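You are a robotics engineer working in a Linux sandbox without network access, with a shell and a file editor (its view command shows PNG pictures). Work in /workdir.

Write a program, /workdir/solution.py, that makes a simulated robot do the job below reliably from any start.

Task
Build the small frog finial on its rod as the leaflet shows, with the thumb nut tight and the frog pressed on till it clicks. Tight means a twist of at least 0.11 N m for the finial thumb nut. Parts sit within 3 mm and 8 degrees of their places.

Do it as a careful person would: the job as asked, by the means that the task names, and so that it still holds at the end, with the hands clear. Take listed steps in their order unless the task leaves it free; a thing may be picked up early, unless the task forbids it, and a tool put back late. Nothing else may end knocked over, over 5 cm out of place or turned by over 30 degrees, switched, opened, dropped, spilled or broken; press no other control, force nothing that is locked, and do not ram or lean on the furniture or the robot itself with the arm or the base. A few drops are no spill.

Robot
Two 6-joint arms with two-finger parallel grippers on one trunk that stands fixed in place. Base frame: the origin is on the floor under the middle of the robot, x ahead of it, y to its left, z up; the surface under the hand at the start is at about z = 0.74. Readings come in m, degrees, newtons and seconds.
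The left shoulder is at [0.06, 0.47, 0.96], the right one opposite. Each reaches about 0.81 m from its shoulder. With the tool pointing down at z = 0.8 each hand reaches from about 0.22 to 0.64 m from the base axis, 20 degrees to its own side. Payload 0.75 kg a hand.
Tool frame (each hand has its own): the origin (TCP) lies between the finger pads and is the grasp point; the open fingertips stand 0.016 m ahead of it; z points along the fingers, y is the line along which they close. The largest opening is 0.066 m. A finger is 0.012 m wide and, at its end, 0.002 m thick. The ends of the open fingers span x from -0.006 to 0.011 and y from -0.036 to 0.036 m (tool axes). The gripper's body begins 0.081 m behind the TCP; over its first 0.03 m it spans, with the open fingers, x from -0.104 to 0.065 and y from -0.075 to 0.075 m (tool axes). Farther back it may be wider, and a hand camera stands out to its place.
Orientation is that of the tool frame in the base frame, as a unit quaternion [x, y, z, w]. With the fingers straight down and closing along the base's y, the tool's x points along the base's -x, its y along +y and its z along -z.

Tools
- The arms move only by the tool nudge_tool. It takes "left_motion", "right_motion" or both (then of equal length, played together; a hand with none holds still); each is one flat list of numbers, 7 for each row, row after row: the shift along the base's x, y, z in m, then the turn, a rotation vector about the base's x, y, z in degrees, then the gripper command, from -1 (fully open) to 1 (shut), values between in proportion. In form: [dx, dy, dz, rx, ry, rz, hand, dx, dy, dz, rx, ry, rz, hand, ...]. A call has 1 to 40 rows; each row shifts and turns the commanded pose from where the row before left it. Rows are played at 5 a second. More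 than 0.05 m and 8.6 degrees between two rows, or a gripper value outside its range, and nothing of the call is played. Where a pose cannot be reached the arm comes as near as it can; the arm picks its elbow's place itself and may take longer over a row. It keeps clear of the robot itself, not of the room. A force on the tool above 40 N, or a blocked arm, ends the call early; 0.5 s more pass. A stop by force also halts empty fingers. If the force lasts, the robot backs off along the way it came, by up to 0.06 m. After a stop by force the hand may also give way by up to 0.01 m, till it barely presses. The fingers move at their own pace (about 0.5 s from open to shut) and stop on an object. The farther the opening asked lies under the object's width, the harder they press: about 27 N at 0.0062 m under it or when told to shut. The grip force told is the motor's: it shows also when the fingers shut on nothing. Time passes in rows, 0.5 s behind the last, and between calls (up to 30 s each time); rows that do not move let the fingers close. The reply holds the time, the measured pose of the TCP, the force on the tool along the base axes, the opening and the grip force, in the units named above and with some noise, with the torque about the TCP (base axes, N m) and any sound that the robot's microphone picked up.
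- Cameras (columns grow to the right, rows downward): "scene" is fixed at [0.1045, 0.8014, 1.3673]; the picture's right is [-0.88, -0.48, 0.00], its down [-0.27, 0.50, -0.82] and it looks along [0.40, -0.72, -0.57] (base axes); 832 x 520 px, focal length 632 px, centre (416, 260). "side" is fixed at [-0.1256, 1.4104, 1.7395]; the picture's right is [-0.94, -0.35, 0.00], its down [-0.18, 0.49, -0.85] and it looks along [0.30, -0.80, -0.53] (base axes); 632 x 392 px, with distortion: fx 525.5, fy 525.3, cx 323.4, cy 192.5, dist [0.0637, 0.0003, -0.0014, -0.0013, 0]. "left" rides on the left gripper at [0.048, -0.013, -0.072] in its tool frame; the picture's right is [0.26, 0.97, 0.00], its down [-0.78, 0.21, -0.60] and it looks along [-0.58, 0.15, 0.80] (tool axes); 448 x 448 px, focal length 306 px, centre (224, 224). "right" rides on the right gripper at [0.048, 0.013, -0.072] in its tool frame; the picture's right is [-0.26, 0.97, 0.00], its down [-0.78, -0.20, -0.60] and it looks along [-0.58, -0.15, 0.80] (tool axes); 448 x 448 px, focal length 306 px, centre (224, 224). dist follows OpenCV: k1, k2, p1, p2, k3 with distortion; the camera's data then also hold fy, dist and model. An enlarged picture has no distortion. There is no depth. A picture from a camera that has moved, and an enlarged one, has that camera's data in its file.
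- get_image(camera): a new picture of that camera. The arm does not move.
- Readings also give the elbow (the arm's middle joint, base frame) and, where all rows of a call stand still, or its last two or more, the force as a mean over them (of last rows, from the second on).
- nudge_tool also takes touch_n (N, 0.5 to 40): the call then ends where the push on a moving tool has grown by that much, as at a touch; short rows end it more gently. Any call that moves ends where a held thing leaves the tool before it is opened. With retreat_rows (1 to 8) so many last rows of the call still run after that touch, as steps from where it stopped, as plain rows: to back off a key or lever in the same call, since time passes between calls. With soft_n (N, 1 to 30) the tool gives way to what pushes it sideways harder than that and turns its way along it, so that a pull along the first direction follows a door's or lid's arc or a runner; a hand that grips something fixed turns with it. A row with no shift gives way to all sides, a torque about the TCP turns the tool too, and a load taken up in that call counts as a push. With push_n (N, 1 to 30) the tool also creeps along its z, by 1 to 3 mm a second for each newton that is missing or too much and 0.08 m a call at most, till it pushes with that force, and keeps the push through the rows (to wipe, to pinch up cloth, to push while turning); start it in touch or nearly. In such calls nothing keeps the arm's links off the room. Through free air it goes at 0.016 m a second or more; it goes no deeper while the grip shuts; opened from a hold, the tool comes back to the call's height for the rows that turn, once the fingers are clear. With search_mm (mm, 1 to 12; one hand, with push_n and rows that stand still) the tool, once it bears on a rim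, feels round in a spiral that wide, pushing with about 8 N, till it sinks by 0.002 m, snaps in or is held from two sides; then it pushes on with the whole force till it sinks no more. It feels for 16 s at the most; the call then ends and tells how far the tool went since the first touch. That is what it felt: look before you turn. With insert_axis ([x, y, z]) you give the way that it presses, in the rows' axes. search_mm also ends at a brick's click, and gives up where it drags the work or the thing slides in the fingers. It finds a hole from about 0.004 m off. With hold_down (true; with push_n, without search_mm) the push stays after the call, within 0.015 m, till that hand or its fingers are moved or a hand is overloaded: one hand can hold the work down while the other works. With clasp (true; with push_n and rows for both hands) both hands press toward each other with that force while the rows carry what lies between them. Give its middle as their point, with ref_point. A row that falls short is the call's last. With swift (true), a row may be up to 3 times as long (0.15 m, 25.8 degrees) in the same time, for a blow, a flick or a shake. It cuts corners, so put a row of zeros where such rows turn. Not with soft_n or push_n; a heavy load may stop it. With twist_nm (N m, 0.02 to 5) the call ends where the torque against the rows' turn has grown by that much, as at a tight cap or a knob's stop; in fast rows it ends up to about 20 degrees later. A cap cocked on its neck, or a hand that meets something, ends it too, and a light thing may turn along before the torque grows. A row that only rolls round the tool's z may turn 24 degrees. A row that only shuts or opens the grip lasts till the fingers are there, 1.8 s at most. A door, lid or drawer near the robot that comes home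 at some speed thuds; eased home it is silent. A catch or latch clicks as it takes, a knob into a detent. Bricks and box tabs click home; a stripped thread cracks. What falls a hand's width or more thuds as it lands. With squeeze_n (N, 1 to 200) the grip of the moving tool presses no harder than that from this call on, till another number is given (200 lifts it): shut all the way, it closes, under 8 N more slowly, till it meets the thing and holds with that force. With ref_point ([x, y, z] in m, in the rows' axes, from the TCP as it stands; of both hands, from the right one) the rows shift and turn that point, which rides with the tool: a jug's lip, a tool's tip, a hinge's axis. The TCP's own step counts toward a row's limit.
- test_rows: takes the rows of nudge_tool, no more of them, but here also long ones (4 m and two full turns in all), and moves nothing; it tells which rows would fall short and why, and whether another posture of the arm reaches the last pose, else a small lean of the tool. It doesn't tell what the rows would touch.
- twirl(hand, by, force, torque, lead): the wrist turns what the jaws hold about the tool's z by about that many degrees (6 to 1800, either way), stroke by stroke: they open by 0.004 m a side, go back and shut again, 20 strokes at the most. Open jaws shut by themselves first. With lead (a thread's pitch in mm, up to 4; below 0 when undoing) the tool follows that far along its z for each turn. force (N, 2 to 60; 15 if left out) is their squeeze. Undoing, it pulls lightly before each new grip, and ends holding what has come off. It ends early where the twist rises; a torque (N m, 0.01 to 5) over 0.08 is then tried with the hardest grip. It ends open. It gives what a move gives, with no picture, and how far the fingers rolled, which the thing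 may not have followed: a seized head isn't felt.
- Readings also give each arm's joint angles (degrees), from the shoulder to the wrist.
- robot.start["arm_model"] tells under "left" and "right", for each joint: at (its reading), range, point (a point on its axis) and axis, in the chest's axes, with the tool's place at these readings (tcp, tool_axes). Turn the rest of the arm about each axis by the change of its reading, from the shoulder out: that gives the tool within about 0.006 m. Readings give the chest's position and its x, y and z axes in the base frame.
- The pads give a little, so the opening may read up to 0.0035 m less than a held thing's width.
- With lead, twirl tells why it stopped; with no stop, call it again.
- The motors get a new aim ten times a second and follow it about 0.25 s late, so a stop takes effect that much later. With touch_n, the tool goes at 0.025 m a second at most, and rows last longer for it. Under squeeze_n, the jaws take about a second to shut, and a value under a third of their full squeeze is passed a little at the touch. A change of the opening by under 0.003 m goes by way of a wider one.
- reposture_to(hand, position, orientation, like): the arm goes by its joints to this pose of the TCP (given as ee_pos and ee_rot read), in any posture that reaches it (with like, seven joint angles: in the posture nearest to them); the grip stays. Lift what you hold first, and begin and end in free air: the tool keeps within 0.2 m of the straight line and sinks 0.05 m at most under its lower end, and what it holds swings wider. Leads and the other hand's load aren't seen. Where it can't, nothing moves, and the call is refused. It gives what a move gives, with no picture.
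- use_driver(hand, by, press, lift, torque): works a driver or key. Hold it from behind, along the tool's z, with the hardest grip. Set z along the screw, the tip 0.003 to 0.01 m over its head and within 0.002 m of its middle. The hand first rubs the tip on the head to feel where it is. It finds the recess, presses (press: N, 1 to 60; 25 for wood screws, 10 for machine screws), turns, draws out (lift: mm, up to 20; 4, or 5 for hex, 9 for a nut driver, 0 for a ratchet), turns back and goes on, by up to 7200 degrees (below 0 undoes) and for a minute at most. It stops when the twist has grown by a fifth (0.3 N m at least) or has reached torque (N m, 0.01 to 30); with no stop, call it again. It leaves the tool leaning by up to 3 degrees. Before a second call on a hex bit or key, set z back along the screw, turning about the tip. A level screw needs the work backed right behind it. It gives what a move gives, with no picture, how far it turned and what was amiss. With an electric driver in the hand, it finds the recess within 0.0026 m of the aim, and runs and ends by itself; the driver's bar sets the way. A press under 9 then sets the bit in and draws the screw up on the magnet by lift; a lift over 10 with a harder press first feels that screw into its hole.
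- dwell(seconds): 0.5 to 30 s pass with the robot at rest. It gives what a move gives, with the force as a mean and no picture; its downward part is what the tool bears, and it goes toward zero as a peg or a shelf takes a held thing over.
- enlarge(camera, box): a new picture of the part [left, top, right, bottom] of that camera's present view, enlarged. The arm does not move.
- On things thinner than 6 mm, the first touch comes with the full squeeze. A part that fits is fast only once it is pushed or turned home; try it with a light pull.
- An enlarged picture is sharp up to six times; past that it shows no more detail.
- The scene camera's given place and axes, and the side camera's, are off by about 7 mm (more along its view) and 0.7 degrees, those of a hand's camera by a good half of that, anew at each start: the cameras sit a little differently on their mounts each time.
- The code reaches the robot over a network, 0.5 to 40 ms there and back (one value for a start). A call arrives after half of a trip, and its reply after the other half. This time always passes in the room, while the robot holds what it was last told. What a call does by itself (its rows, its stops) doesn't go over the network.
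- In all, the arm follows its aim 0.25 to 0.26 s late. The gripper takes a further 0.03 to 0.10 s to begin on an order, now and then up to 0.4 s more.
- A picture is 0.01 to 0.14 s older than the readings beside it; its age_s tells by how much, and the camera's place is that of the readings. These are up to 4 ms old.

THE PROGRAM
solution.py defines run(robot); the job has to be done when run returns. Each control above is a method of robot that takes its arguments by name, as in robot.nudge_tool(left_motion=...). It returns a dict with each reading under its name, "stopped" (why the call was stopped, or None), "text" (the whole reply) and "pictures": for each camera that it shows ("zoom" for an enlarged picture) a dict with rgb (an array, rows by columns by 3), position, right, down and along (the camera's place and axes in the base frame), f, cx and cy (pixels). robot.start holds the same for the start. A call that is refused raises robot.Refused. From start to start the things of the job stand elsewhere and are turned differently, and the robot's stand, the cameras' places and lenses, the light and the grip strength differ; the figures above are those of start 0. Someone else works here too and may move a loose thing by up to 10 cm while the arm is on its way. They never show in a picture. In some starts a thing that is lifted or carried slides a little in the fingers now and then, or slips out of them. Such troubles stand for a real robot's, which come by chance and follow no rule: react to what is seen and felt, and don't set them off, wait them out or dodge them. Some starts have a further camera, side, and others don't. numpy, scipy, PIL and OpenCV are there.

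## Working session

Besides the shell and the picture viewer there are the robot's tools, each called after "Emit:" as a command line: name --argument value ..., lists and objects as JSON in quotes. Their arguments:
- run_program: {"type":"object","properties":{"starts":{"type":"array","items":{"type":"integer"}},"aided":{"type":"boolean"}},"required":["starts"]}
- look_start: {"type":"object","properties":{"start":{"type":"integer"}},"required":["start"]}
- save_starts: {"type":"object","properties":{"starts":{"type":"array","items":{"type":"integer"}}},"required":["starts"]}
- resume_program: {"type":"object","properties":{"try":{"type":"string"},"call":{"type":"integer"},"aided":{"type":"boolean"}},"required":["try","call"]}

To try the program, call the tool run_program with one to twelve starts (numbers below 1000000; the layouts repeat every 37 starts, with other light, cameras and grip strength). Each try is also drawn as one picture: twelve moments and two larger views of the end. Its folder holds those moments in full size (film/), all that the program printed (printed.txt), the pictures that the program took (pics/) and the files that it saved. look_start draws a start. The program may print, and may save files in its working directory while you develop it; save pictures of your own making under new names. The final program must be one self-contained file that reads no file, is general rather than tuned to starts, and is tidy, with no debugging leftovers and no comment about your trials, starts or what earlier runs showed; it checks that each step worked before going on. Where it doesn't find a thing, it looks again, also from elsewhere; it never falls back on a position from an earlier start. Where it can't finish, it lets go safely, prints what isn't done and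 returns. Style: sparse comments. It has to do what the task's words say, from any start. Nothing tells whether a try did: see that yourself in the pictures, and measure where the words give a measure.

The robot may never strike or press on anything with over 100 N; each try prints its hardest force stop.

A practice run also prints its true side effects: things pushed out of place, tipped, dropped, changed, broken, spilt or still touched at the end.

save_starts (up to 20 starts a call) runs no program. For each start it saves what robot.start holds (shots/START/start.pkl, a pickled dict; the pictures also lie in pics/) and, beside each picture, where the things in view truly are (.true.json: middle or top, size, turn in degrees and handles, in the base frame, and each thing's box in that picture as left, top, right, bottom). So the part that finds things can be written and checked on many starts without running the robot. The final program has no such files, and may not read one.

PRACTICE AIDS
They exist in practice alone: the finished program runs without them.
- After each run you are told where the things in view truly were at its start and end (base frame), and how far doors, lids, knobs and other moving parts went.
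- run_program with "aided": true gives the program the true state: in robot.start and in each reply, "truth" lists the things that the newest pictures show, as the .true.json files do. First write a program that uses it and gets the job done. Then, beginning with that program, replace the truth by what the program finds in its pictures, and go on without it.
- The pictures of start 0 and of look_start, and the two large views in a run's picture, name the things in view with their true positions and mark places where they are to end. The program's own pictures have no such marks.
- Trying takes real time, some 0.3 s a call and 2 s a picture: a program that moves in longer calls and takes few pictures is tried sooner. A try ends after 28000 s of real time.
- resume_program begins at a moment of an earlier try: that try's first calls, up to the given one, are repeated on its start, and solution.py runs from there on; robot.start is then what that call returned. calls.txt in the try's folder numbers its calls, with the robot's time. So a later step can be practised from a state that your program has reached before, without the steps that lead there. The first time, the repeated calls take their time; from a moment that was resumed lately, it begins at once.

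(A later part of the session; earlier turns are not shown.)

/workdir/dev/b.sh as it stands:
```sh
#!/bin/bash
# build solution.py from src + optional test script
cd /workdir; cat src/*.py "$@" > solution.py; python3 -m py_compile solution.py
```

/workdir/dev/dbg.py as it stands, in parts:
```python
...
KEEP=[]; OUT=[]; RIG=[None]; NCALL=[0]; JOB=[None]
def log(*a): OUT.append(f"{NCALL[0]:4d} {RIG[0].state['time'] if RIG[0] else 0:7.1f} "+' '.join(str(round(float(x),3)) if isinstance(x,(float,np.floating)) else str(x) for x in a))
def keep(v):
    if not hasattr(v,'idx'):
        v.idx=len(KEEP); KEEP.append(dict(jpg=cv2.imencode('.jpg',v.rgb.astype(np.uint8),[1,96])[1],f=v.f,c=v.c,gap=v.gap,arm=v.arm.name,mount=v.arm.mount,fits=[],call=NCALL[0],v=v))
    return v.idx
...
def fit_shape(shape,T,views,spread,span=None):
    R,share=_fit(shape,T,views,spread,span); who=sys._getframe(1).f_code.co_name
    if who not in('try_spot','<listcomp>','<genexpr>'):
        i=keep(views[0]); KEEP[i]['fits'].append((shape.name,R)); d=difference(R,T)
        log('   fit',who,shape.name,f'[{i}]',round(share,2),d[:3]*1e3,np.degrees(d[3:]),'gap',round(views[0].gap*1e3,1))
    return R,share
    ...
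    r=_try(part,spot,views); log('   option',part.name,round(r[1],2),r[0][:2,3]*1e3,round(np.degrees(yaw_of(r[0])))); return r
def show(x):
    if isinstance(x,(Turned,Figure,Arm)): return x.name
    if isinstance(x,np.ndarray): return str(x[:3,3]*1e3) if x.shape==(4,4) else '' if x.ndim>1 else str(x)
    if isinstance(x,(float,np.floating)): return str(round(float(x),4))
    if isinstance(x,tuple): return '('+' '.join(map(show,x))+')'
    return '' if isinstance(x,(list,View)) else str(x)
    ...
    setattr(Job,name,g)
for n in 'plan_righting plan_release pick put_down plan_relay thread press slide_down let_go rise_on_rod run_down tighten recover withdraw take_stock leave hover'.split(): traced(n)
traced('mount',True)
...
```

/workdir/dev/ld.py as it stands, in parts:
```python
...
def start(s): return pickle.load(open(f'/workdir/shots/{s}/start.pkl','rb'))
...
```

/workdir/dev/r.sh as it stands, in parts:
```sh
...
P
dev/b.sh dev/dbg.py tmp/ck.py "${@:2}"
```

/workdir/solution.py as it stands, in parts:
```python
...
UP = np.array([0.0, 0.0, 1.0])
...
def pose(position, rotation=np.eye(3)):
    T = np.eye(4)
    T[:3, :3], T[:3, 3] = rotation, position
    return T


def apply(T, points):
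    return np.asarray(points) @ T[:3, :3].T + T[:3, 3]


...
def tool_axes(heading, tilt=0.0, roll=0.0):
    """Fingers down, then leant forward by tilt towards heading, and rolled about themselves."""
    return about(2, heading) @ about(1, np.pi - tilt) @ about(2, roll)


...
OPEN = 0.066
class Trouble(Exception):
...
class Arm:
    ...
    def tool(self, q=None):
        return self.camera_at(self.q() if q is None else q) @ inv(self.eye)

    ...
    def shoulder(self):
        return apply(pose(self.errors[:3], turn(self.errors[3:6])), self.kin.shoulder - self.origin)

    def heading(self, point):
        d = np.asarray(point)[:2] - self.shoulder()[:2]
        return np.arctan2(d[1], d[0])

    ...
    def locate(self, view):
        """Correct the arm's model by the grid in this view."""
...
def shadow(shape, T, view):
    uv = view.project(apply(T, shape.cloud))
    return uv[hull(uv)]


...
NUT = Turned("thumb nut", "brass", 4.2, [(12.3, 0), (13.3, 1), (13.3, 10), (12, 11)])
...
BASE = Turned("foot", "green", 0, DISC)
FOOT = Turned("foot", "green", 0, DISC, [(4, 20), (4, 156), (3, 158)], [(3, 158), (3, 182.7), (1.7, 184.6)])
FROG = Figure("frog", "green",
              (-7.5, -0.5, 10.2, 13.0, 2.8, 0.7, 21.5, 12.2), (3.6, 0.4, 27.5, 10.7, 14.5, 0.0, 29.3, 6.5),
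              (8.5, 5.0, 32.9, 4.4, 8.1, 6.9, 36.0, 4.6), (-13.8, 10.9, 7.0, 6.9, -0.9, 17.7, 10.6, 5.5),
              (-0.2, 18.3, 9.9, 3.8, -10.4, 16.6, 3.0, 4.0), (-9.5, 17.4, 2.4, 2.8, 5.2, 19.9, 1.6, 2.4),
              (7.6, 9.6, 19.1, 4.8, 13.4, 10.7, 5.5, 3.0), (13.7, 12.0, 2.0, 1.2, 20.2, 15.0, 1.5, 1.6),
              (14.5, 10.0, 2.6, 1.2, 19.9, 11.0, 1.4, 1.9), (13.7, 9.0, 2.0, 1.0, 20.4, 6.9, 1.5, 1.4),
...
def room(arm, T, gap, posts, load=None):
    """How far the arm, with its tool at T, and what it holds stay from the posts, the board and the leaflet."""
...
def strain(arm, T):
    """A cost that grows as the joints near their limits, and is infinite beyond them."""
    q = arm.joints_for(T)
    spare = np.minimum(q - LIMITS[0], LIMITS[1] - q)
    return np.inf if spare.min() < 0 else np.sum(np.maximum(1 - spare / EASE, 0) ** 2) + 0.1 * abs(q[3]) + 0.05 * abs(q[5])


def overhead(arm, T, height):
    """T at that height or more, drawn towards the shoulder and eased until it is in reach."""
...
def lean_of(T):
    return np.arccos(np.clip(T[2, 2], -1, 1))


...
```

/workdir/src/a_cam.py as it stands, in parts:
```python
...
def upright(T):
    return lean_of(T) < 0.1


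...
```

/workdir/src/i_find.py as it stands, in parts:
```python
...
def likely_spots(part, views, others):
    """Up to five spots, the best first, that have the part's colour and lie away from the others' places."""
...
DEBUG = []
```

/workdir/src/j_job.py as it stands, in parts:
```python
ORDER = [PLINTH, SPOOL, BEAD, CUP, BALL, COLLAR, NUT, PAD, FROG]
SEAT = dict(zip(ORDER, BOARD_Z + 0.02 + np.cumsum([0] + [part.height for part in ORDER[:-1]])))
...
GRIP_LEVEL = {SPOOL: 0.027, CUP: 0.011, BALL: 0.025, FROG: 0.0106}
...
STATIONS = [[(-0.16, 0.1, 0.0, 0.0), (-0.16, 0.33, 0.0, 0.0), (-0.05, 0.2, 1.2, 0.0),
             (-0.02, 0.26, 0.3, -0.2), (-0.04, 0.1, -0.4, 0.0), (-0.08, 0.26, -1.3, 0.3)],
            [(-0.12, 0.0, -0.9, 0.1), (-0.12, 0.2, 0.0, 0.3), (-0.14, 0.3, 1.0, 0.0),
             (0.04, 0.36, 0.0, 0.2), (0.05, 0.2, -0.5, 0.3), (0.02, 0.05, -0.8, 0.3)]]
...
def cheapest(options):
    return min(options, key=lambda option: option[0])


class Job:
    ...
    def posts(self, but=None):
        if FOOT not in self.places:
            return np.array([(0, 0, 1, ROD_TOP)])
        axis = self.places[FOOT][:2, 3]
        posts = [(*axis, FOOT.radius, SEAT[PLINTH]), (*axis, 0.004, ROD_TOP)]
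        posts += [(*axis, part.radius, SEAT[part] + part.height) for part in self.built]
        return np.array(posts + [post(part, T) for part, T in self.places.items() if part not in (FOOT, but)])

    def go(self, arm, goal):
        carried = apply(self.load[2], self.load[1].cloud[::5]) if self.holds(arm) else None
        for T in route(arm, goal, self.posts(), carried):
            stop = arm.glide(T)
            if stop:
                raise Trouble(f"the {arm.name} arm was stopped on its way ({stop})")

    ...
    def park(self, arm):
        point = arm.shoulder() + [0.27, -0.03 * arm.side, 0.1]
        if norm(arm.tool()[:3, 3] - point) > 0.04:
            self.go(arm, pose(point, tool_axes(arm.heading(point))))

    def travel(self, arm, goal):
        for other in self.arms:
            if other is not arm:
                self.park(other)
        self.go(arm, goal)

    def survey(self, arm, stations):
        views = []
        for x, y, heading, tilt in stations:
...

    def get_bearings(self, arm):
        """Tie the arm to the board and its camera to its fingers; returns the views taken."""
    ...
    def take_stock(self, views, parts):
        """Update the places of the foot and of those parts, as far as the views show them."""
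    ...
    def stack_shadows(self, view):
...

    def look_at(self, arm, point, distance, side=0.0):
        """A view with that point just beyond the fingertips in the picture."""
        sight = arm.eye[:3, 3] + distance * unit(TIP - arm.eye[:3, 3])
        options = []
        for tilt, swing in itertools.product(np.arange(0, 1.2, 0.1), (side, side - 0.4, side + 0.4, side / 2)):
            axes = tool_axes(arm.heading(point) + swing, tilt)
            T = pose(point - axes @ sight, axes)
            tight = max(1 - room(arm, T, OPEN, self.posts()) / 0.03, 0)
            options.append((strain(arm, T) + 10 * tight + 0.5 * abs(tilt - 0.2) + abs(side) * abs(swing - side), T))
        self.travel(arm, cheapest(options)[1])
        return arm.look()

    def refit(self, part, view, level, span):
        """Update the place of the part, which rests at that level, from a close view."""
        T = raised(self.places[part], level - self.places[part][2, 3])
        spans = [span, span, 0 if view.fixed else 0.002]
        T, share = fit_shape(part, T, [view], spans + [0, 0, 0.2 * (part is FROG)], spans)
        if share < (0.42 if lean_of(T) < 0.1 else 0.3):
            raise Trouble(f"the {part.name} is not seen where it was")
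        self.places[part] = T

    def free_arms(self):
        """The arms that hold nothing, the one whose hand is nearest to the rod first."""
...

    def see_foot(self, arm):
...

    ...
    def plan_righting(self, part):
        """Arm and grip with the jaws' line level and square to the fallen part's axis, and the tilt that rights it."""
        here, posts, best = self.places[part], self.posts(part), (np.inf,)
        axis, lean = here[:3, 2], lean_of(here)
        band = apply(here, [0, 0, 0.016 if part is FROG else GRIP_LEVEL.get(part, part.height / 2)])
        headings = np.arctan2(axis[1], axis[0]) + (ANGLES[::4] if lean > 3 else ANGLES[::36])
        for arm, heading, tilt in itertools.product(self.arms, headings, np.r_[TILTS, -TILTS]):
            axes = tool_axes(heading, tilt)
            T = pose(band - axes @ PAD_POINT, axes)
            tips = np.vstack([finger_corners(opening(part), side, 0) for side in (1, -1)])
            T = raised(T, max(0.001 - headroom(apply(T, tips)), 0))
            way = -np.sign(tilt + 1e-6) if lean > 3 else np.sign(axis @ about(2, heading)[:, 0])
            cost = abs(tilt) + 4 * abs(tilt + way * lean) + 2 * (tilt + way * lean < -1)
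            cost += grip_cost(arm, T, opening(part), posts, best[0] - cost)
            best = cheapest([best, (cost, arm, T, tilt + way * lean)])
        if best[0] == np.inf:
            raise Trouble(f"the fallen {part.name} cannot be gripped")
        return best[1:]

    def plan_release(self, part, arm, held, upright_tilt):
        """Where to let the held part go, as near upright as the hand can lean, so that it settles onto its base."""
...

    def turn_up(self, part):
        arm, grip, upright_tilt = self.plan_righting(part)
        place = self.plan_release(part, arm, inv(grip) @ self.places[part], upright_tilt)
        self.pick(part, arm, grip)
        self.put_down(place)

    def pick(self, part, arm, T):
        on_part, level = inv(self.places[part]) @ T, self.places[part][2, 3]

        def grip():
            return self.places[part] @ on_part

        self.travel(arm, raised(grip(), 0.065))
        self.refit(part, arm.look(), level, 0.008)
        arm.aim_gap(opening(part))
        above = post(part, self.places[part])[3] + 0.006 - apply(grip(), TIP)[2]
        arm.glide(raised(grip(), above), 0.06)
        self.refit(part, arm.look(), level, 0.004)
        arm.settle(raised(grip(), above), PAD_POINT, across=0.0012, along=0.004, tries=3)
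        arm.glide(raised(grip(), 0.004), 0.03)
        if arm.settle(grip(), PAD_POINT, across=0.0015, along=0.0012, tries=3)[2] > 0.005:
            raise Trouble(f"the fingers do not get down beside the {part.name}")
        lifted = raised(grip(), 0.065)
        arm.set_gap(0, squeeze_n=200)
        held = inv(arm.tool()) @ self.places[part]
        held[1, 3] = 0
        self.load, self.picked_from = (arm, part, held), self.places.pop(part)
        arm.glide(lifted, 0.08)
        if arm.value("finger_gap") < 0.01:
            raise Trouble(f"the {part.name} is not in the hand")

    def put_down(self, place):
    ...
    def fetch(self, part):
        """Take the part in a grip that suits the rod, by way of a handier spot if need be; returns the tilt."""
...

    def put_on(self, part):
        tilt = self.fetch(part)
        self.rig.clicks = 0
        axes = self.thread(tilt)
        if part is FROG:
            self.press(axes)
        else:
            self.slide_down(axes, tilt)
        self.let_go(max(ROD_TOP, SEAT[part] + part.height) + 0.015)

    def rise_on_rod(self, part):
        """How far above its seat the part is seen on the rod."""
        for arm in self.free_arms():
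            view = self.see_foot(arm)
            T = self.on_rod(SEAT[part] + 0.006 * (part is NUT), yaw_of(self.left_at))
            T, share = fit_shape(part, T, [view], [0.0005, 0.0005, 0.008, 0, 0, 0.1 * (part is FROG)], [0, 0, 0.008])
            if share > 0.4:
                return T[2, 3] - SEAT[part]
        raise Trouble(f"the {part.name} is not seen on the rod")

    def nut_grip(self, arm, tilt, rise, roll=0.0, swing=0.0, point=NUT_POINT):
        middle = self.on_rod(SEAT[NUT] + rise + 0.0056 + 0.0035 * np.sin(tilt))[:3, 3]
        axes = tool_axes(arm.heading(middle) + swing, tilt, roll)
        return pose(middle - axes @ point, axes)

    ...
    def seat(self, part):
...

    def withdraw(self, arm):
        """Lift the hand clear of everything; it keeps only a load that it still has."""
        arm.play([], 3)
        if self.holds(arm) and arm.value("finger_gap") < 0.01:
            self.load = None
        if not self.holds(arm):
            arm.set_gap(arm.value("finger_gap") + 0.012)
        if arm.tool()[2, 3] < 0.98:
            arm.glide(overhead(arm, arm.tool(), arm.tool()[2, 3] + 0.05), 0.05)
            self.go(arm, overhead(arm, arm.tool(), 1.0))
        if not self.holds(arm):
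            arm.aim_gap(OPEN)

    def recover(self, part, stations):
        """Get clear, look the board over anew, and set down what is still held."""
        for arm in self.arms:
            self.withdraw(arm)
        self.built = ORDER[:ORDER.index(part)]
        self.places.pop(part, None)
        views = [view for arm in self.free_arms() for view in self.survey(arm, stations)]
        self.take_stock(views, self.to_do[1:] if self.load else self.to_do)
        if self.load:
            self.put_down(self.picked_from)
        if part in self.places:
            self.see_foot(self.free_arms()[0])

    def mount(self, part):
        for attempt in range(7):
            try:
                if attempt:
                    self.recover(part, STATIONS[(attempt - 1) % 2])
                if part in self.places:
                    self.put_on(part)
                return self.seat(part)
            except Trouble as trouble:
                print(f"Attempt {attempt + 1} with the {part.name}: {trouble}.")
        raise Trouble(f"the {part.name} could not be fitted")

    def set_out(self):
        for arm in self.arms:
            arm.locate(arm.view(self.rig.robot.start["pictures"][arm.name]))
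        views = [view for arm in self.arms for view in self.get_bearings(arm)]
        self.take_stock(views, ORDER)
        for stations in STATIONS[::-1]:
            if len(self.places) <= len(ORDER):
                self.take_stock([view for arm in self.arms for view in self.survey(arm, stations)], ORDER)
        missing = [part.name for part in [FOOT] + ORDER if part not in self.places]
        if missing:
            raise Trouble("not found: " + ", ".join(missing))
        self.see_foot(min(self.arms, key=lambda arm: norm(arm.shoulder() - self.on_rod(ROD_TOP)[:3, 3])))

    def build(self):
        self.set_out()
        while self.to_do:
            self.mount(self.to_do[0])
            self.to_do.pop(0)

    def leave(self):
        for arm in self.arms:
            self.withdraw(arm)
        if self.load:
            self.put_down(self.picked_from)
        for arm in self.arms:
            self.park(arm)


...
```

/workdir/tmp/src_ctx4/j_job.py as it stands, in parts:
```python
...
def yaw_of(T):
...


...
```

```bash
cd /workdir && python3 - <<'E'
def sub(path,a,b,n=1):
    s=open(path).read(); assert s.count(a)>=1,(path,a); assert n==0 or s.count(a)==n,(path,a,s.count(a)); open(path,'w').write(s.replace(a,b))
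def cut(path,a,b,new):
    s=open(path).read(); i=s.index(a); j=s.index(b,i); open(path,'w').write(s[:i]+new+s[j:])
f='src/j_job.py'
cut(f,'        for tilt, swing in itertools.product(np.arange(0, 1.2, 0.1), (side','        self.travel(arm, cheapest(options)[1])','''        for tilt, swing in itertools.product(np.arange(0, 1.2, 0.1), np.arange(-1.4, 1.5, 0.35)):
            axes = tool_axes(arm.heading(point) + swing, tilt)
            T = pose(point - axes @ sight, axes)
            tight = max(1 - room(arm, T, OPEN, self.posts()) / 0.035, 0)
            awry = 0.5 * abs(tilt - 0.2) + (abs(side) + 0.2) * abs(swing - side)
            options.append((strain(arm, T) + 30 * tight + awry, T))
''')
sub(f,'''    def refit(self, part, view, level, span):''','''    def covered(self, views):
        """The views, with everything whose place is known masked out."""
        for view in views:
            view.covers = self.stack_shadows(view) + [shadow(BASE if part is FOOT else part, T, view)
                                                      for part, T in self.places.items()]
        return views

    def seek(self, part, views):
        """Place the part, whichever way up it lies, by close looks at the spots where the views show its colour."""
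        self.places.pop(part, None)
        for spot in likely_spots(part, self.covered(views), self.places)[:3]:
            arm = min(self.arms, key=lambda arm: norm(arm.shoulder() - spot))
            close = [self.look_at(arm, spot + 0.01 * UP, 0.19, side) for side in (1.4, 0, -1.4)]
            place = any_pose(part, spot, self.covered(close))
            if place is not None:
                self.places[part] = place
                break

    def refit(self, part, view, level, span):''')
sub(f,'if share < (0.42 if lean_of(T) < 0.1 else 0.3):','if share < (0.42 if upright(T) else 0.3):')
cut(f,'    def turn_up(self, part):','    def pick(','''    def turn_up(self, part):
        arm, grip, upright_tilt = self.plan_righting(part)
        place = self.plan_release(part, arm, inv(grip) @ self.places[part], upright_tilt)
        self.pick(part, arm, grip)
        self.put_down(place)
        self.withdraw(arm)
        self.seek(part, [self.look_at(arm, apply(place, part.middle), 0.26)])

''')
sub(f,'''    def put_on(self, part):
        tilt = self.fetch(part)
''','''    def put_on(self, part):
        for _ in range(3):
            if part in self.places and not upright(self.places[part]):
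                self.turn_up(part)
        if part not in self.places or not upright(self.places[part]):
            raise Trouble(f"the {part.name} does not stand upright")
        tilt = self.fetch(part)
''')
cut(f,'    def rise_on_rod(self, part):','    def nut_grip','''    def seen_on_rod(self, part):
        """The part's pose on the rod, or None where neither hand sees it there."""
        for arm in self.free_arms():
            view = self.see_foot(arm)
            T = self.on_rod(SEAT[part] + 0.006 * (part is NUT), yaw_of(self.left_at))
            T, share = fit_shape(part, T, [view], [0.0005, 0.0005, 0.008, 0, 0, 0.1 * (part is FROG)], [0, 0, 0.008])
            if share > 0.4:
                return T
        return None

    def rise_on_rod(self, part):
        T = self.seen_on_rod(part)
        if T is None:
            raise Trouble(f"the {part.name} is not seen on the rod")
        return T[2, 3] - SEAT[part]

''')
sub(f,'''            self.go(arm, overhead(arm, arm.tool(), 1.0))
''','''            self.park(arm)
''')
cut(f,'    def recover(self, part, stations):','    def build(self):','''    def recover(self, part, stations):
        """Get clear, look the board over anew, set down what is still held, and find the part again."""
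        for arm in self.arms:
            self.withdraw(arm)
        self.built = ORDER[:ORDER.index(part)]
        self.places.pop(part, None)
        views = [view for arm in self.free_arms() for view in self.survey(arm, stations)]
        self.take_stock(views, self.to_do[1:] if self.load else self.to_do)
        if self.load:
            arm = self.load[0]
            self.put_down(self.picked_from)
            self.withdraw(arm)
            views = [self.look_at(arm, self.picked_from[:3, 3], 0.26)]
        on_rod = None if part in self.places else self.seen_on_rod(part)
        if on_rod is None:
            self.seek(part, views)
            self.see_foot(self.free_arms()[0])
        elif part is FROG and not self.rig.clicks:
            self.places[part] = on_rod

    def mount(self, part):
        for attempt in range(9):
            try:
                if attempt:
                    self.recover(part, STATIONS[(attempt - 1) % 2])
                if part in self.places:
                    self.put_on(part)
                return self.seat(part)
            except Trouble as trouble:
                print(f"Attempt {attempt + 1} with the {part.name}: {trouble}.")
        raise Trouble(f"the {part.name} could not be fitted")

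    def set_out(self):
        for arm in self.arms:
            arm.locate(arm.view(self.rig.robot.start["pictures"][arm.name]))
        views = [view for arm in self.arms for view in self.get_bearings(arm)]
        for stations in STATIONS[::-1] * 2:
            self.take_stock(views, ORDER)
            for part in ORDER:
                if FOOT in self.places and part not in self.places:
                    self.seek(part, views)
            missing = [part.name for part in [FOOT] + ORDER if part not in self.places]
            if not missing:
                return self.see_foot(min(self.arms, key=lambda arm: norm(arm.shoulder() - self.on_rod(0)[:3, 3])))
            views = [view for arm in self.arms for view in self.survey(arm, stations)]
        raise Trouble("not found: " + ", ".join(missing))

''')
sub(f,"band = apply(here, [0, 0, 0.016 if part is FROG else GRIP_LEVEL.get(part, part.height / 2)])","band = apply(here, part.middle if part is FROG else GRIP_LEVEL.get(part, part.height / 2) * UP)")
sub('dev/dbg.py',"for n in 'plan_righting","for n in 'seek turn_up seen_on_rod plan_righting")
sub('dev/dbg.py',"if who not in('try_spot',","if who not in('try_spot','any_pose',")
sub('dev/dbg.py',"def show(x):","""_any=any_pose
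def any_pose(part,spot,views):
    T=_any(part,spot,views); log('   any_pose',part.name,spot*1e3,[keep(v) for v in views],None if T is None else (T[:3,3]*1e3,round(np.degrees(lean_of(T)))),[tuple(round(float(x),2) for x in d) for d in sorted(DEBUG,key=lambda d:-d[2]-d[3])[:4]])
    if T is not None:
        for v in views: KEEP[v.idx]['fits'].append((part.name,T))
    return T
def show(x):""")
E
dev/b.sh dev/dbg.py && wc -l solution.py
```

```text
1654 solution.py
```

Emit:
run_program --starts '[12,19,5,16,17,18]'

```text
start 12: the program ran to its end; ended at 1578 s after 1020 calls; force stops 0; side effects: none; picture: runs/037_start12/film.png
truly, at the start (base frame, m): weighted finial foot middle [0.53, -0.014, 0.841], turned 17.0 degrees; plinth disc middle [0.528, -0.318, 0.755], turned -130.0 degrees; waisted spool middle [0.602, 0.206, 0.764], turned -93.0 degrees; bead ring middle [0.468, 0.155, 0.754], turned 18.0 degrees; flared cup middle [0.408, -0.271, 0.757], turned -174.0 degrees; finial ball middle [0.392, 0.298, 0.774], turned -91.0 degrees; neck collar middle [0.309, 0.042, 0.756], turned -120.0 degrees; lily pad middle [0.361, -0.097, 0.753], turned -127.0 degrees; finial thumb nut middle [0.289, -0.111, 0.752], turned -95.0 degrees; little frog middle [0.441, -0.359, 0.768], turned -5.0 degrees; finial project board middle [0.47, -0.035, 0.744], turned -90.0 degrees
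truly, at the end (base frame, m): weighted finial foot middle [0.534, -0.017, 0.841], turned 12.0 degrees; plinth disc middle [0.534, -0.017, 0.775], turned -1.0 degrees; waisted spool middle [0.534, -0.018, 0.796], turned -143.0 degrees; bead ring middle [0.534, -0.018, 0.816], turned -87.0 degrees; flared cup middle [0.534, -0.018, 0.829], turned -32.0 degrees; finial ball middle [0.534, -0.018, 0.862], turned 105.0 degrees; neck collar middle [0.534, -0.018, 0.894], turned -117.0 degrees; lily pad middle [0.534, -0.017, 0.916], turned -16.0 degrees; finial thumb nut middle [0.534, -0.017, 0.906], turned 1.0 degrees; little frog middle [0.535, -0.017, 0.941], turned 136.0 degrees
Attempt 1 with the waisted spool: the waisted spool is not seen where it was.
Attempt 1 with the finial ball: the left arm was stopped on its way (stopped in row 9 (left hand): the held thing left the tool; the commanded pose is now the measured one).
Attempt 1 with the thumb nut: the right arm was stopped on its way (stopped in row 10 (right hand): the held thing left the tool; the commanded pose is now the measured one).
The finial is built, with the thumb nut tight and the frog clicked on.
calls 852 time 1577.6 cpu 95 real 2782

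start 19: the program ran to its end; ended at 855 s after 563 calls; force stops 0; side effects: none; picture: runs/037_start19/film.png
truly, at the start (base frame, m): weighted finial foot middle [0.382, -0.047, 0.841], turned 176.0 degrees; plinth disc middle [0.335, -0.2, 0.755], turned 126.0 degrees; waisted spool middle [0.523, 0.076, 0.764], turned 95.0 degrees; bead ring middle [0.313, 0.206, 0.754], turned -18.0 degrees; flared cup middle [0.607, -0.159, 0.757], turned -115.0 degrees; finial ball middle [0.513, 0.197, 0.774], turned 6.0 degrees; neck collar middle [0.533, -0.193, 0.756], turned 36.0 degrees; lily pad middle [0.321, 0.12, 0.753], turned 58.0 degrees; finial thumb nut middle [0.291, 0.014, 0.752], turned -172.0 degrees; little frog middle [0.409, -0.22, 0.768], turned -86.0 degrees; finial project board middle [0.472, -0.01, 0.744], turned -90.0 degrees
truly, at the end (base frame, m): weighted finial foot middle [0.384, -0.047, 0.841], turned 173.0 degrees; plinth disc middle [0.384, -0.046, 0.775], turned 169.0 degrees; waisted spool middle [0.384, -0.047, 0.796], turned 79.0 degrees; bead ring middle [0.384, -0.047, 0.816], turned 10.0 degrees; flared cup middle [0.384, -0.047, 0.829], turned -95.0 degrees; finial ball middle [0.384, -0.047, 0.862], turned -26.0 degrees; neck collar middle [0.385, -0.046, 0.894], turned 52.0 degrees; lily pad middle [0.384, -0.047, 0.916], turned 46.0 degrees; finial thumb nut middle [0.384, -0.047, 0.906], turned 110.0 degrees; little frog middle [0.383, -0.047, 0.941], turned -36.0 degrees
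The finial is built, with the thumb nut tight and the frog clicked on.
calls 461 time 855.3 cpu 39 real 1325

start 5: the program ran to its end; ended at 914 s after 597 calls; force stops 0; side effects: none; picture: runs/037_start5/film.png
truly, at the start (base frame, m): weighted finial foot middle [0.428, 0.024, 0.841], turned -75.0 degrees; plinth disc middle [0.343, -0.165, 0.755], turned -116.0 degrees; waisted spool middle [0.3, 0.278, 0.764], turned 32.0 degrees; bead ring middle [0.58, 0.232, 0.754], turned 16.0 degrees; flared cup middle [0.513, 0.166, 0.757], turned -123.0 degrees; finial ball middle [0.467, 0.358, 0.774], turned 52.0 degrees; neck collar middle [0.498, -0.275, 0.756], turned -8.0 degrees; lily pad middle [0.487, 0.261, 0.753], turned 129.0 degrees; finial thumb nut middle [0.535, 0.35, 0.754], turned 2.0 degrees; little frog middle [0.553, 0.065, 0.768], turned -123.0 degrees; finial project board middle [0.463, 0.04, 0.744], turned -89.0 degrees
truly, at the end (base frame, m): weighted finial foot middle [0.424, 0.023, 0.841], turned -80.0 degrees; plinth disc middle [0.424, 0.023, 0.775], turned -71.0 degrees; waisted spool middle [0.424, 0.023, 0.796], turned 58.0 degrees; bead ring middle [0.424, 0.024, 0.816], turned -17.0 degrees; flared cup middle [0.425, 0.024, 0.829], turned -147.0 degrees; finial ball middle [0.424, 0.023, 0.862], turned 25.0 degrees; neck collar middle [0.424, 0.024, 0.894], turned 10.0 degrees; lily pad middle [0.425, 0.023, 0.916], turned 104.0 degrees; finial thumb nut middle [0.424, 0.023, 0.906], turned -78.0 degrees; little frog middle [0.424, 0.024, 0.941], turned -141.0 degrees
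Attempt 1 with the finial ball: the left arm was stopped on its way (stopped in row 9 (left hand): the held thing left the tool; the commanded pose is now the measured one).
The finial is built, with the thumb nut tight and the frog clicked on.
calls 476 time 914.5 cpu 53 real 1393

start 16: the program ran to its end; ended at 889 s after 542 calls; force stops 0; side effects: none; picture: runs/037_start16/film.png
truly, at the start (base frame, m): weighted finial foot middle [0.411, -0.02, 0.841], turned 3.0 degrees; plinth disc middle [0.346, -0.19, 0.755], turned -143.0 degrees; waisted spool middle [0.543, 0.187, 0.764], turned -155.0 degrees; bead ring middle [0.488, 0.081, 0.754], turned -122.0 degrees; flared cup middle [0.396, -0.315, 0.757], turned -106.0 degrees; finial ball middle [0.263, 0.014, 0.774], turned -154.0 degrees; neck collar middle [0.429, -0.246, 0.756], turned 0.0 degrees; lily pad middle [0.299, 0.196, 0.753], turned 159.0 degrees; finial thumb nut middle [0.287, 0.274, 0.754], turned 7.0 degrees; little frog middle [0.257, -0.199, 0.768], turned -100.0 degrees; finial project board middle [0.42, 0.015, 0.744], turned -90.0 degrees
truly, at the end (base frame, m): weighted finial foot middle [0.411, -0.021, 0.841], turned 3.0 degrees; plinth disc middle [0.411, -0.021, 0.775], turned -122.0 degrees; waisted spool middle [0.411, -0.021, 0.796], turned 180.0 degrees; bead ring middle [0.41, -0.02, 0.816], turned -134.0 degrees; flared cup middle [0.411, -0.021, 0.829], turned -80.0 degrees; finial ball middle [0.41, -0.021, 0.862], turned -172.0 degrees; neck collar middle [0.411, -0.02, 0.894], turned 14.0 degrees; lily pad middle [0.411, -0.021, 0.916], turned 109.0 degrees; finial thumb nut middle [0.411, -0.021, 0.906], turned -106.0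 degrees; little frog middle [0.412, -0.02, 0.941], turned 142.0 degrees
Attempt 1 with the thumb nut: the thumb nut is not seen where it was.
The finial is built, with the thumb nut tight and the frog clicked on.
calls 428 time 889.0 cpu 56 real 1352

start 17: the program ran to its end; ended at 987 s after 635 calls; force stops 0; side effects: none; picture: runs/037_start17/film.png
truly, at the start (base frame, m): weighted finial foot middle [0.561, -0.098, 0.841], turned -131.0 degrees; plinth disc middle [0.355, -0.345, 0.755], turned -48.0 degrees; waisted spool middle [0.398, -0.111, 0.764], turned -34.0 degrees; bead ring middle [0.521, 0.085, 0.754], turned 162.0 degrees; flared cup middle [0.531, -0.314, 0.757], turned 1.0 degrees; finial ball middle [0.558, 0.188, 0.774], turned 109.0 degrees; neck collar middle [0.424, -0.039, 0.756], turned -153.0 degrees; lily pad middle [0.475, 0.176, 0.753], turned 103.0 degrees; finial thumb nut middle [0.307, -0.105, 0.754], turned -72.0 degrees; little frog middle [0.459, -0.298, 0.768], turned -54.0 degrees; finial project board middle [0.466, -0.096, 0.744], turned -90.0 degrees
truly, at the end (base frame, m): weighted finial foot middle [0.562, -0.097, 0.841], turned -131.0 degrees; plinth disc middle [0.562, -0.097, 0.775], turned -139.0 degrees; waisted spool middle [0.562, -0.097, 0.796], turned -71.0 degrees; bead ring middle [0.562, -0.097, 0.816], turned 124.0 degrees; flared cup middle [0.562, -0.097, 0.829], turned -105.0 degrees; finial ball middle [0.563, -0.097, 0.862], turned 68.0 degrees; neck collar middle [0.562, -0.098, 0.894], turned -178.0 degrees; lily pad middle [0.562, -0.097, 0.916], turned 69.0 degrees; finial thumb nut middle [0.562, -0.097, 0.906], turned -162.0 degrees; little frog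 middle [0.561, -0.098, 0.941], turned -52.0 degrees
Attempt 1 with the finial ball: the finial ball is not in the hand.
The finial is built, with the thumb nut tight and the frog clicked on.
calls 519 time 987.1 cpu 49 real 1616

start 18: the program ran to its end; ended at 1065 s after 705 calls; force stops 0; side effects: none; picture: runs/037_start18/film.png
truly, at the start (base frame, m): weighted finial foot middle [0.518, -0.061, 0.841], turned -24.0 degrees; plinth disc middle [0.376, -0.231, 0.755], turned 68.0 degrees; waisted spool middle [0.496, 0.145, 0.764], turned 164.0 degrees; bead ring middle [0.558, 0.08, 0.754], turned -144.0 degrees; flared cup middle [0.317, -0.033, 0.757], turned 110.0 degrees; finial ball middle [0.283, 0.094, 0.774], turned 160.0 degrees; neck collar middle [0.496, 0.073, 0.756], turned 43.0 degrees; lily pad middle [0.278, 0.188, 0.753], turned -21.0 degrees; finial thumb nut middle [0.351, 0.217, 0.754], turned 145.0 degrees; little frog middle [0.282, -0.197, 0.768], turned 115.0 degrees; finial project board middle [0.414, 0.097, 0.744], turned -89.0 degrees
truly, at the end (base frame, m): weighted finial foot middle [0.518, -0.062, 0.841], turned -27.0 degrees; plinth disc middle [0.518, -0.061, 0.775], turned 10.0 degrees; waisted spool middle [0.518, -0.062, 0.796], turned 122.0 degrees; bead ring middle [0.518, -0.061, 0.816], turned 172.0 degrees; flared cup middle [0.518, -0.062, 0.829], turned 87.0 degrees; finial ball middle [0.518, -0.061, 0.862], turned 128.0 degrees; neck collar middle [0.518, -0.061, 0.894], turned 0.0 degrees; lily pad middle [0.517, -0.062, 0.916], turned -56.0 degrees; finial thumb nut middle [0.518, -0.062, 0.906], turned 60.0 degrees; little frog middle [0.517, -0.063, 0.941],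 turned -48.0 degrees
Attempt 1 with the waisted spool: the waisted spool is not seen where it was.
The finial is built, with the thumb nut tight and the frog clicked on.
calls 570 time 1065.2 cpu 56 real 1610
```

```bash
cd /workdir && cp solution.py tmp/sol_037.py; for s in 12 19 5; do echo == $s; grep -E "TROUBLE|any_pose|seek|turn_up|plan_r|recover|REPLY|mount|put_down|pick " runs/037_start$s/log.txt | cut -c1-260; done
```

```text
== 12
  14    53.3 seek thumb nut 
  17    77.5    any_pose thumb nut [-180.  -76.  740.] [12, 13, 14] (array([-177.9,  -75.9,  746.9]), 31) [(148.9, 0.74, 0.78, 1.15), (30.5, -178.91, 0.78, 1.15), (30.87, -178.9, 0.78, 1.15), (30.9, -179.06, 0.78, 1.15)]
  18    87.9 mount plinth disc
  18    87.9 pick plinth disc right [  58.1 -280.1  766.7]
  37   133.0 mount waisted spool
  37   133.0 pick waisted spool left [129.4 241.5 785.5]
  39   142.6 TROUBLE in pick the waisted spool is not seen where it was
  39   142.6 recover waisted spool 
  58   205.8 seek waisted spool 
  61   235.9    any_pose waisted spool [ 72. 220. 749.] [35, 36, 37] (array([ 77. , 220.4, 749. ]), 0) [(0.0, 47.85, 0.79, 1.34), (180.0, -138.89, 0.79, 1.34), (164.16, -121.8, 0.3, 0.99), (162.24, 52.17, 0.27, 1.01)]
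  62   247.1 pick waisted spool left [ 74.  220.4 785.5]
  86   293.2 mount bead ring
  86   293.2 pick bead ring left [ -3.8 187.9 766.6]
 111   346.8 mount flared cup
 111   346.8 pick flared cup right [ -61.  -233.4  769.6]
 136   405.5 mount finial ball
 136   405.5 pick finial ball left [-76.8 330.2 783.5]
 146   432.5    REPLY nudge_tool stopped in row 9 (left hand): the held thing left the tool; the commanded pose is now the measured one ['heard: thud', 'stopped in row 9 (left hand): the held thing left the tool; the commanded pose is now the measured one']
 147   433.2 TROUBLE in thread the left arm was stopped on its way (stopped in row 9 (left hand): the held thing left the tool; the commanded pose is now the measured one)
 147   433.2 recover finial ball 
 164   489.9 seek finial ball 
 168   525.6    any_pose finial ball [-72. 332. 749.] [72, 73, 74] (array([-69.7, 336.4, 749. ]), 0) [(180.0, 108.25, 0.72, 1.03), (0.0, -76.14, 0.72, 1.03), (144.13, 63.1, 0.59, 0.86), (146.81, 136.55, 0.61, 0.83)]
 169   536.4 pick finial ball left [-68.7 333.6 783.5]
 197   595.2 mount neck collar
 197   595.2 pick neck collar right [-162.2   75.9  766.7]
 219   638.2 mount thumb nut
 219   638.2 turn_up thumb nut
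 219   638.2 plan_righting thumb nut
 219   638.2   -> plan_righting (right [-182.   -76.   762.5] -0.1065)
 219   638.2 plan_release thumb nut right [ 2.8  0.  15.9] -0.1065
 219   638.2   -> plan_release [  -3.9 -202.3  749. ]
 219   638.2 pick thumb nut right [-182.   -76.   762.5]
 227   655.1 put_down [  -3.9 -202.3  749. ]
 238   681.3 seek thumb nut 
 241   700.9    any_pose thumb nut [  -8. -204.  749.] [94, 95, 96] (array([  -3.5, -203. ,  749. ]), 0) [(180.0, -4.18, 0.83, 0.65), (0.0, 143.07, 0.83, 0.65)]
 241   700.9 pick thumb nut right [  -3.5 -200.4  766.7]
 248   718.0    REPLY nudge_tool stopped in row 10 (right hand): the held thing left the tool; the commanded pose is now the measured one ['heard: thud', 'stopped in row 10 (right hand): the held thing left the tool; the commanded pose is now the measured one'
 249   718.7 TROUBLE in thread the right arm was stopped on its way (stopped in row 10 (right hand): the held thing left the tool; the commanded pose is now the measured one)
 249   718.7 recover thumb nut 
 266   776.0 seek thumb nut 
 270   808.8    any_pose thumb nut [  12. -212.  749.] [112, 113, 114] (array([  13.7, -210.8,  749. ]), 0) [(0.0, -94.65, 0.82, 0.64), (180.0, 98.13, 0.82, 0.64)]
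 271   818.9 pick thumb nut right [  13.8 -208.2  766.7]
 803  1475.0 mount lily pad
 803  1475.0 pick lily pad right [-109.6  -59.3  766.7]
 826  1522.6 mount frog
 826  1522.6 pick frog right [ -28.4 -320.   769.2]
 842  1560.8    REPLY nudge_tool None ['heard: snap']
== 19
  14    53.3 seek thumb nut 
  18    83.8    any_pose thumb nut [-184.   24.  740.] [12, 13, 14] (array([-178. ,   24.4,  747. ]), 31) [(148.86, -1.0, 0.75, 0.87), (31.22, 179.13, 0.74, 0.87), (148.52, -1.2, 0.75, 0.87), (148.55, -0.95, 0.74, 0.87)]
  20    97.7 mount plinth disc
  20    97.7 pick plinth disc right [-134.5 -189.9  764.6]
  47   146.7 mount waisted spool
  47   146.7 pick waisted spool left [ 50.1  87.2 785.9]
  72   195.7 mount bead ring
  72   195.7 pick bead ring left [-157.7  217.   766.6]
  99   247.3 mount flared cup
  99   247.3 pick flared cup right [ 134.4 -149.9  770. ]
 123   295.6 mount finial ball
 123   295.6 pick finial ball left [ 41.2 207.7 783.9]
 150   346.9 mount neck collar
 150   346.9 pick neck collar right [  62.9 -181.4  764.6]
 170   387.9 mount thumb nut
 170   387.9 turn_up thumb nut
 170   387.9 plan_righting thumb nut
 170   387.9   -> plan_righting (left [-183.    24.5  761.7] -0.0199)
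 170   387.9 plan_release thumb nut left [ 3.  -0.  15.2] -0.0199
 170   387.9   -> plan_release [ -2.9 251.7 749. ]
 170   387.9 pick thumb nut left [-183.    24.5  761.7]
 181   410.7 put_down [ -2.9 251.7 749. ]
 192   436.4 seek thumb nut 
 195   455.6    any_pose thumb nut [ -4. 252. 749.] [57, 58, 59] (array([ -3.4, 252.2, 749. ]), 0) [(0.0, -55.66, 0.84, 1.09), (180.0, 122.66, 0.84, 1.09)]
 195   455.6 pick thumb nut left [ -3.8 252.5 766.5]
 413   766.9 mount lily pad
 413   766.9 pick lily pad right [-150.8  129.4  766.6]
 432   801.6 mount frog
 432   801.6 pick frog right [ -59.6 -209.5  769.1]
 450   835.2    REPLY nudge_tool None ['heard: snap']
== 5
  16    72.5 mount plinth disc
  16    72.5 pick plinth disc right [-122.4 -203.8  766.6]
  43   125.8 mount waisted spool
  43   125.8 pick waisted spool left [-159.5  238.2  785.9]
  64   172.5 mount bead ring
  64   172.5 pick bead ring left [120.  190.4 766. ]
  83   210.9 mount flared cup
  83   210.9 pick flared cup left [ 51.8 124.3 769.9]
 104   249.7 mount finial ball
 104   249.7 pick finial ball left [  7.7 318.2 784. ]
 111   265.1    REPLY nudge_tool stopped in row 9 (left hand): the held thing left the tool; the commanded pose is now the measured one ['heard: thud', 'stopped in row 9 (left hand): the held thing left the tool; the commanded pose is now the measured one']
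 112   265.8 TROUBLE in thread the left arm was stopped on its way (stopped in row 9 (left hand): the held thing left the tool; the commanded pose is now the measured one)
 112   265.8 recover finial ball 
 132   343.1 seek finial ball 
 136   361.5    any_pose finial ball [200. -68. 740.] [54, 55, 56] None [(93.98, 103.42, 0.24, 0.57), (85.65, 132.37, 0.23, 0.57), (87.48, 94.0, 0.22, 0.57), (156.06, 155.99, 0.26, 0.53)]
 140   390.1    any_pose finial ball [ 68. 440. 740.] [57, 58, 59] (array([ 82.8, 471.9, 740. ]), 0) [(180.0, -163.37, 0.55, 0.92), (0.0, 14.17, 0.55, 0.92), (46.45, 22.77, 0.46, 0.75), (46.84, 12.32, 0.48, 0.73)]
 142   405.4 pick finial ball left [ 83.2 471.9 775. ]
 169   458.1 mount neck collar
 169   458.1 pick neck collar right [  32.3 -316.3  766.5]
 191   499.6 mount thumb nut
 191   499.6 pick thumb nut left [ 76.  308.7 766. ]
 402   789.2 mount lily pad
 402   789.2 pick lily pad left [ 27.1 219.2 766. ]
 429   831.5 mount frog
 429   831.5 plan_relay frog 
 429   831.5   -> plan_relay (0.8129 (left [ 90.7  23.8 769.5]) [ 90. 250. 749.])
 429   831.5 pick frog left [ 90.7  23.8 769.5]
 438   849.8 put_down [ 90. 250. 749.]
 445   863.0 pick frog left [ 91.8 250.  769.5]
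 466   896.9    REPLY nudge_tool None ['heard: snap']
```

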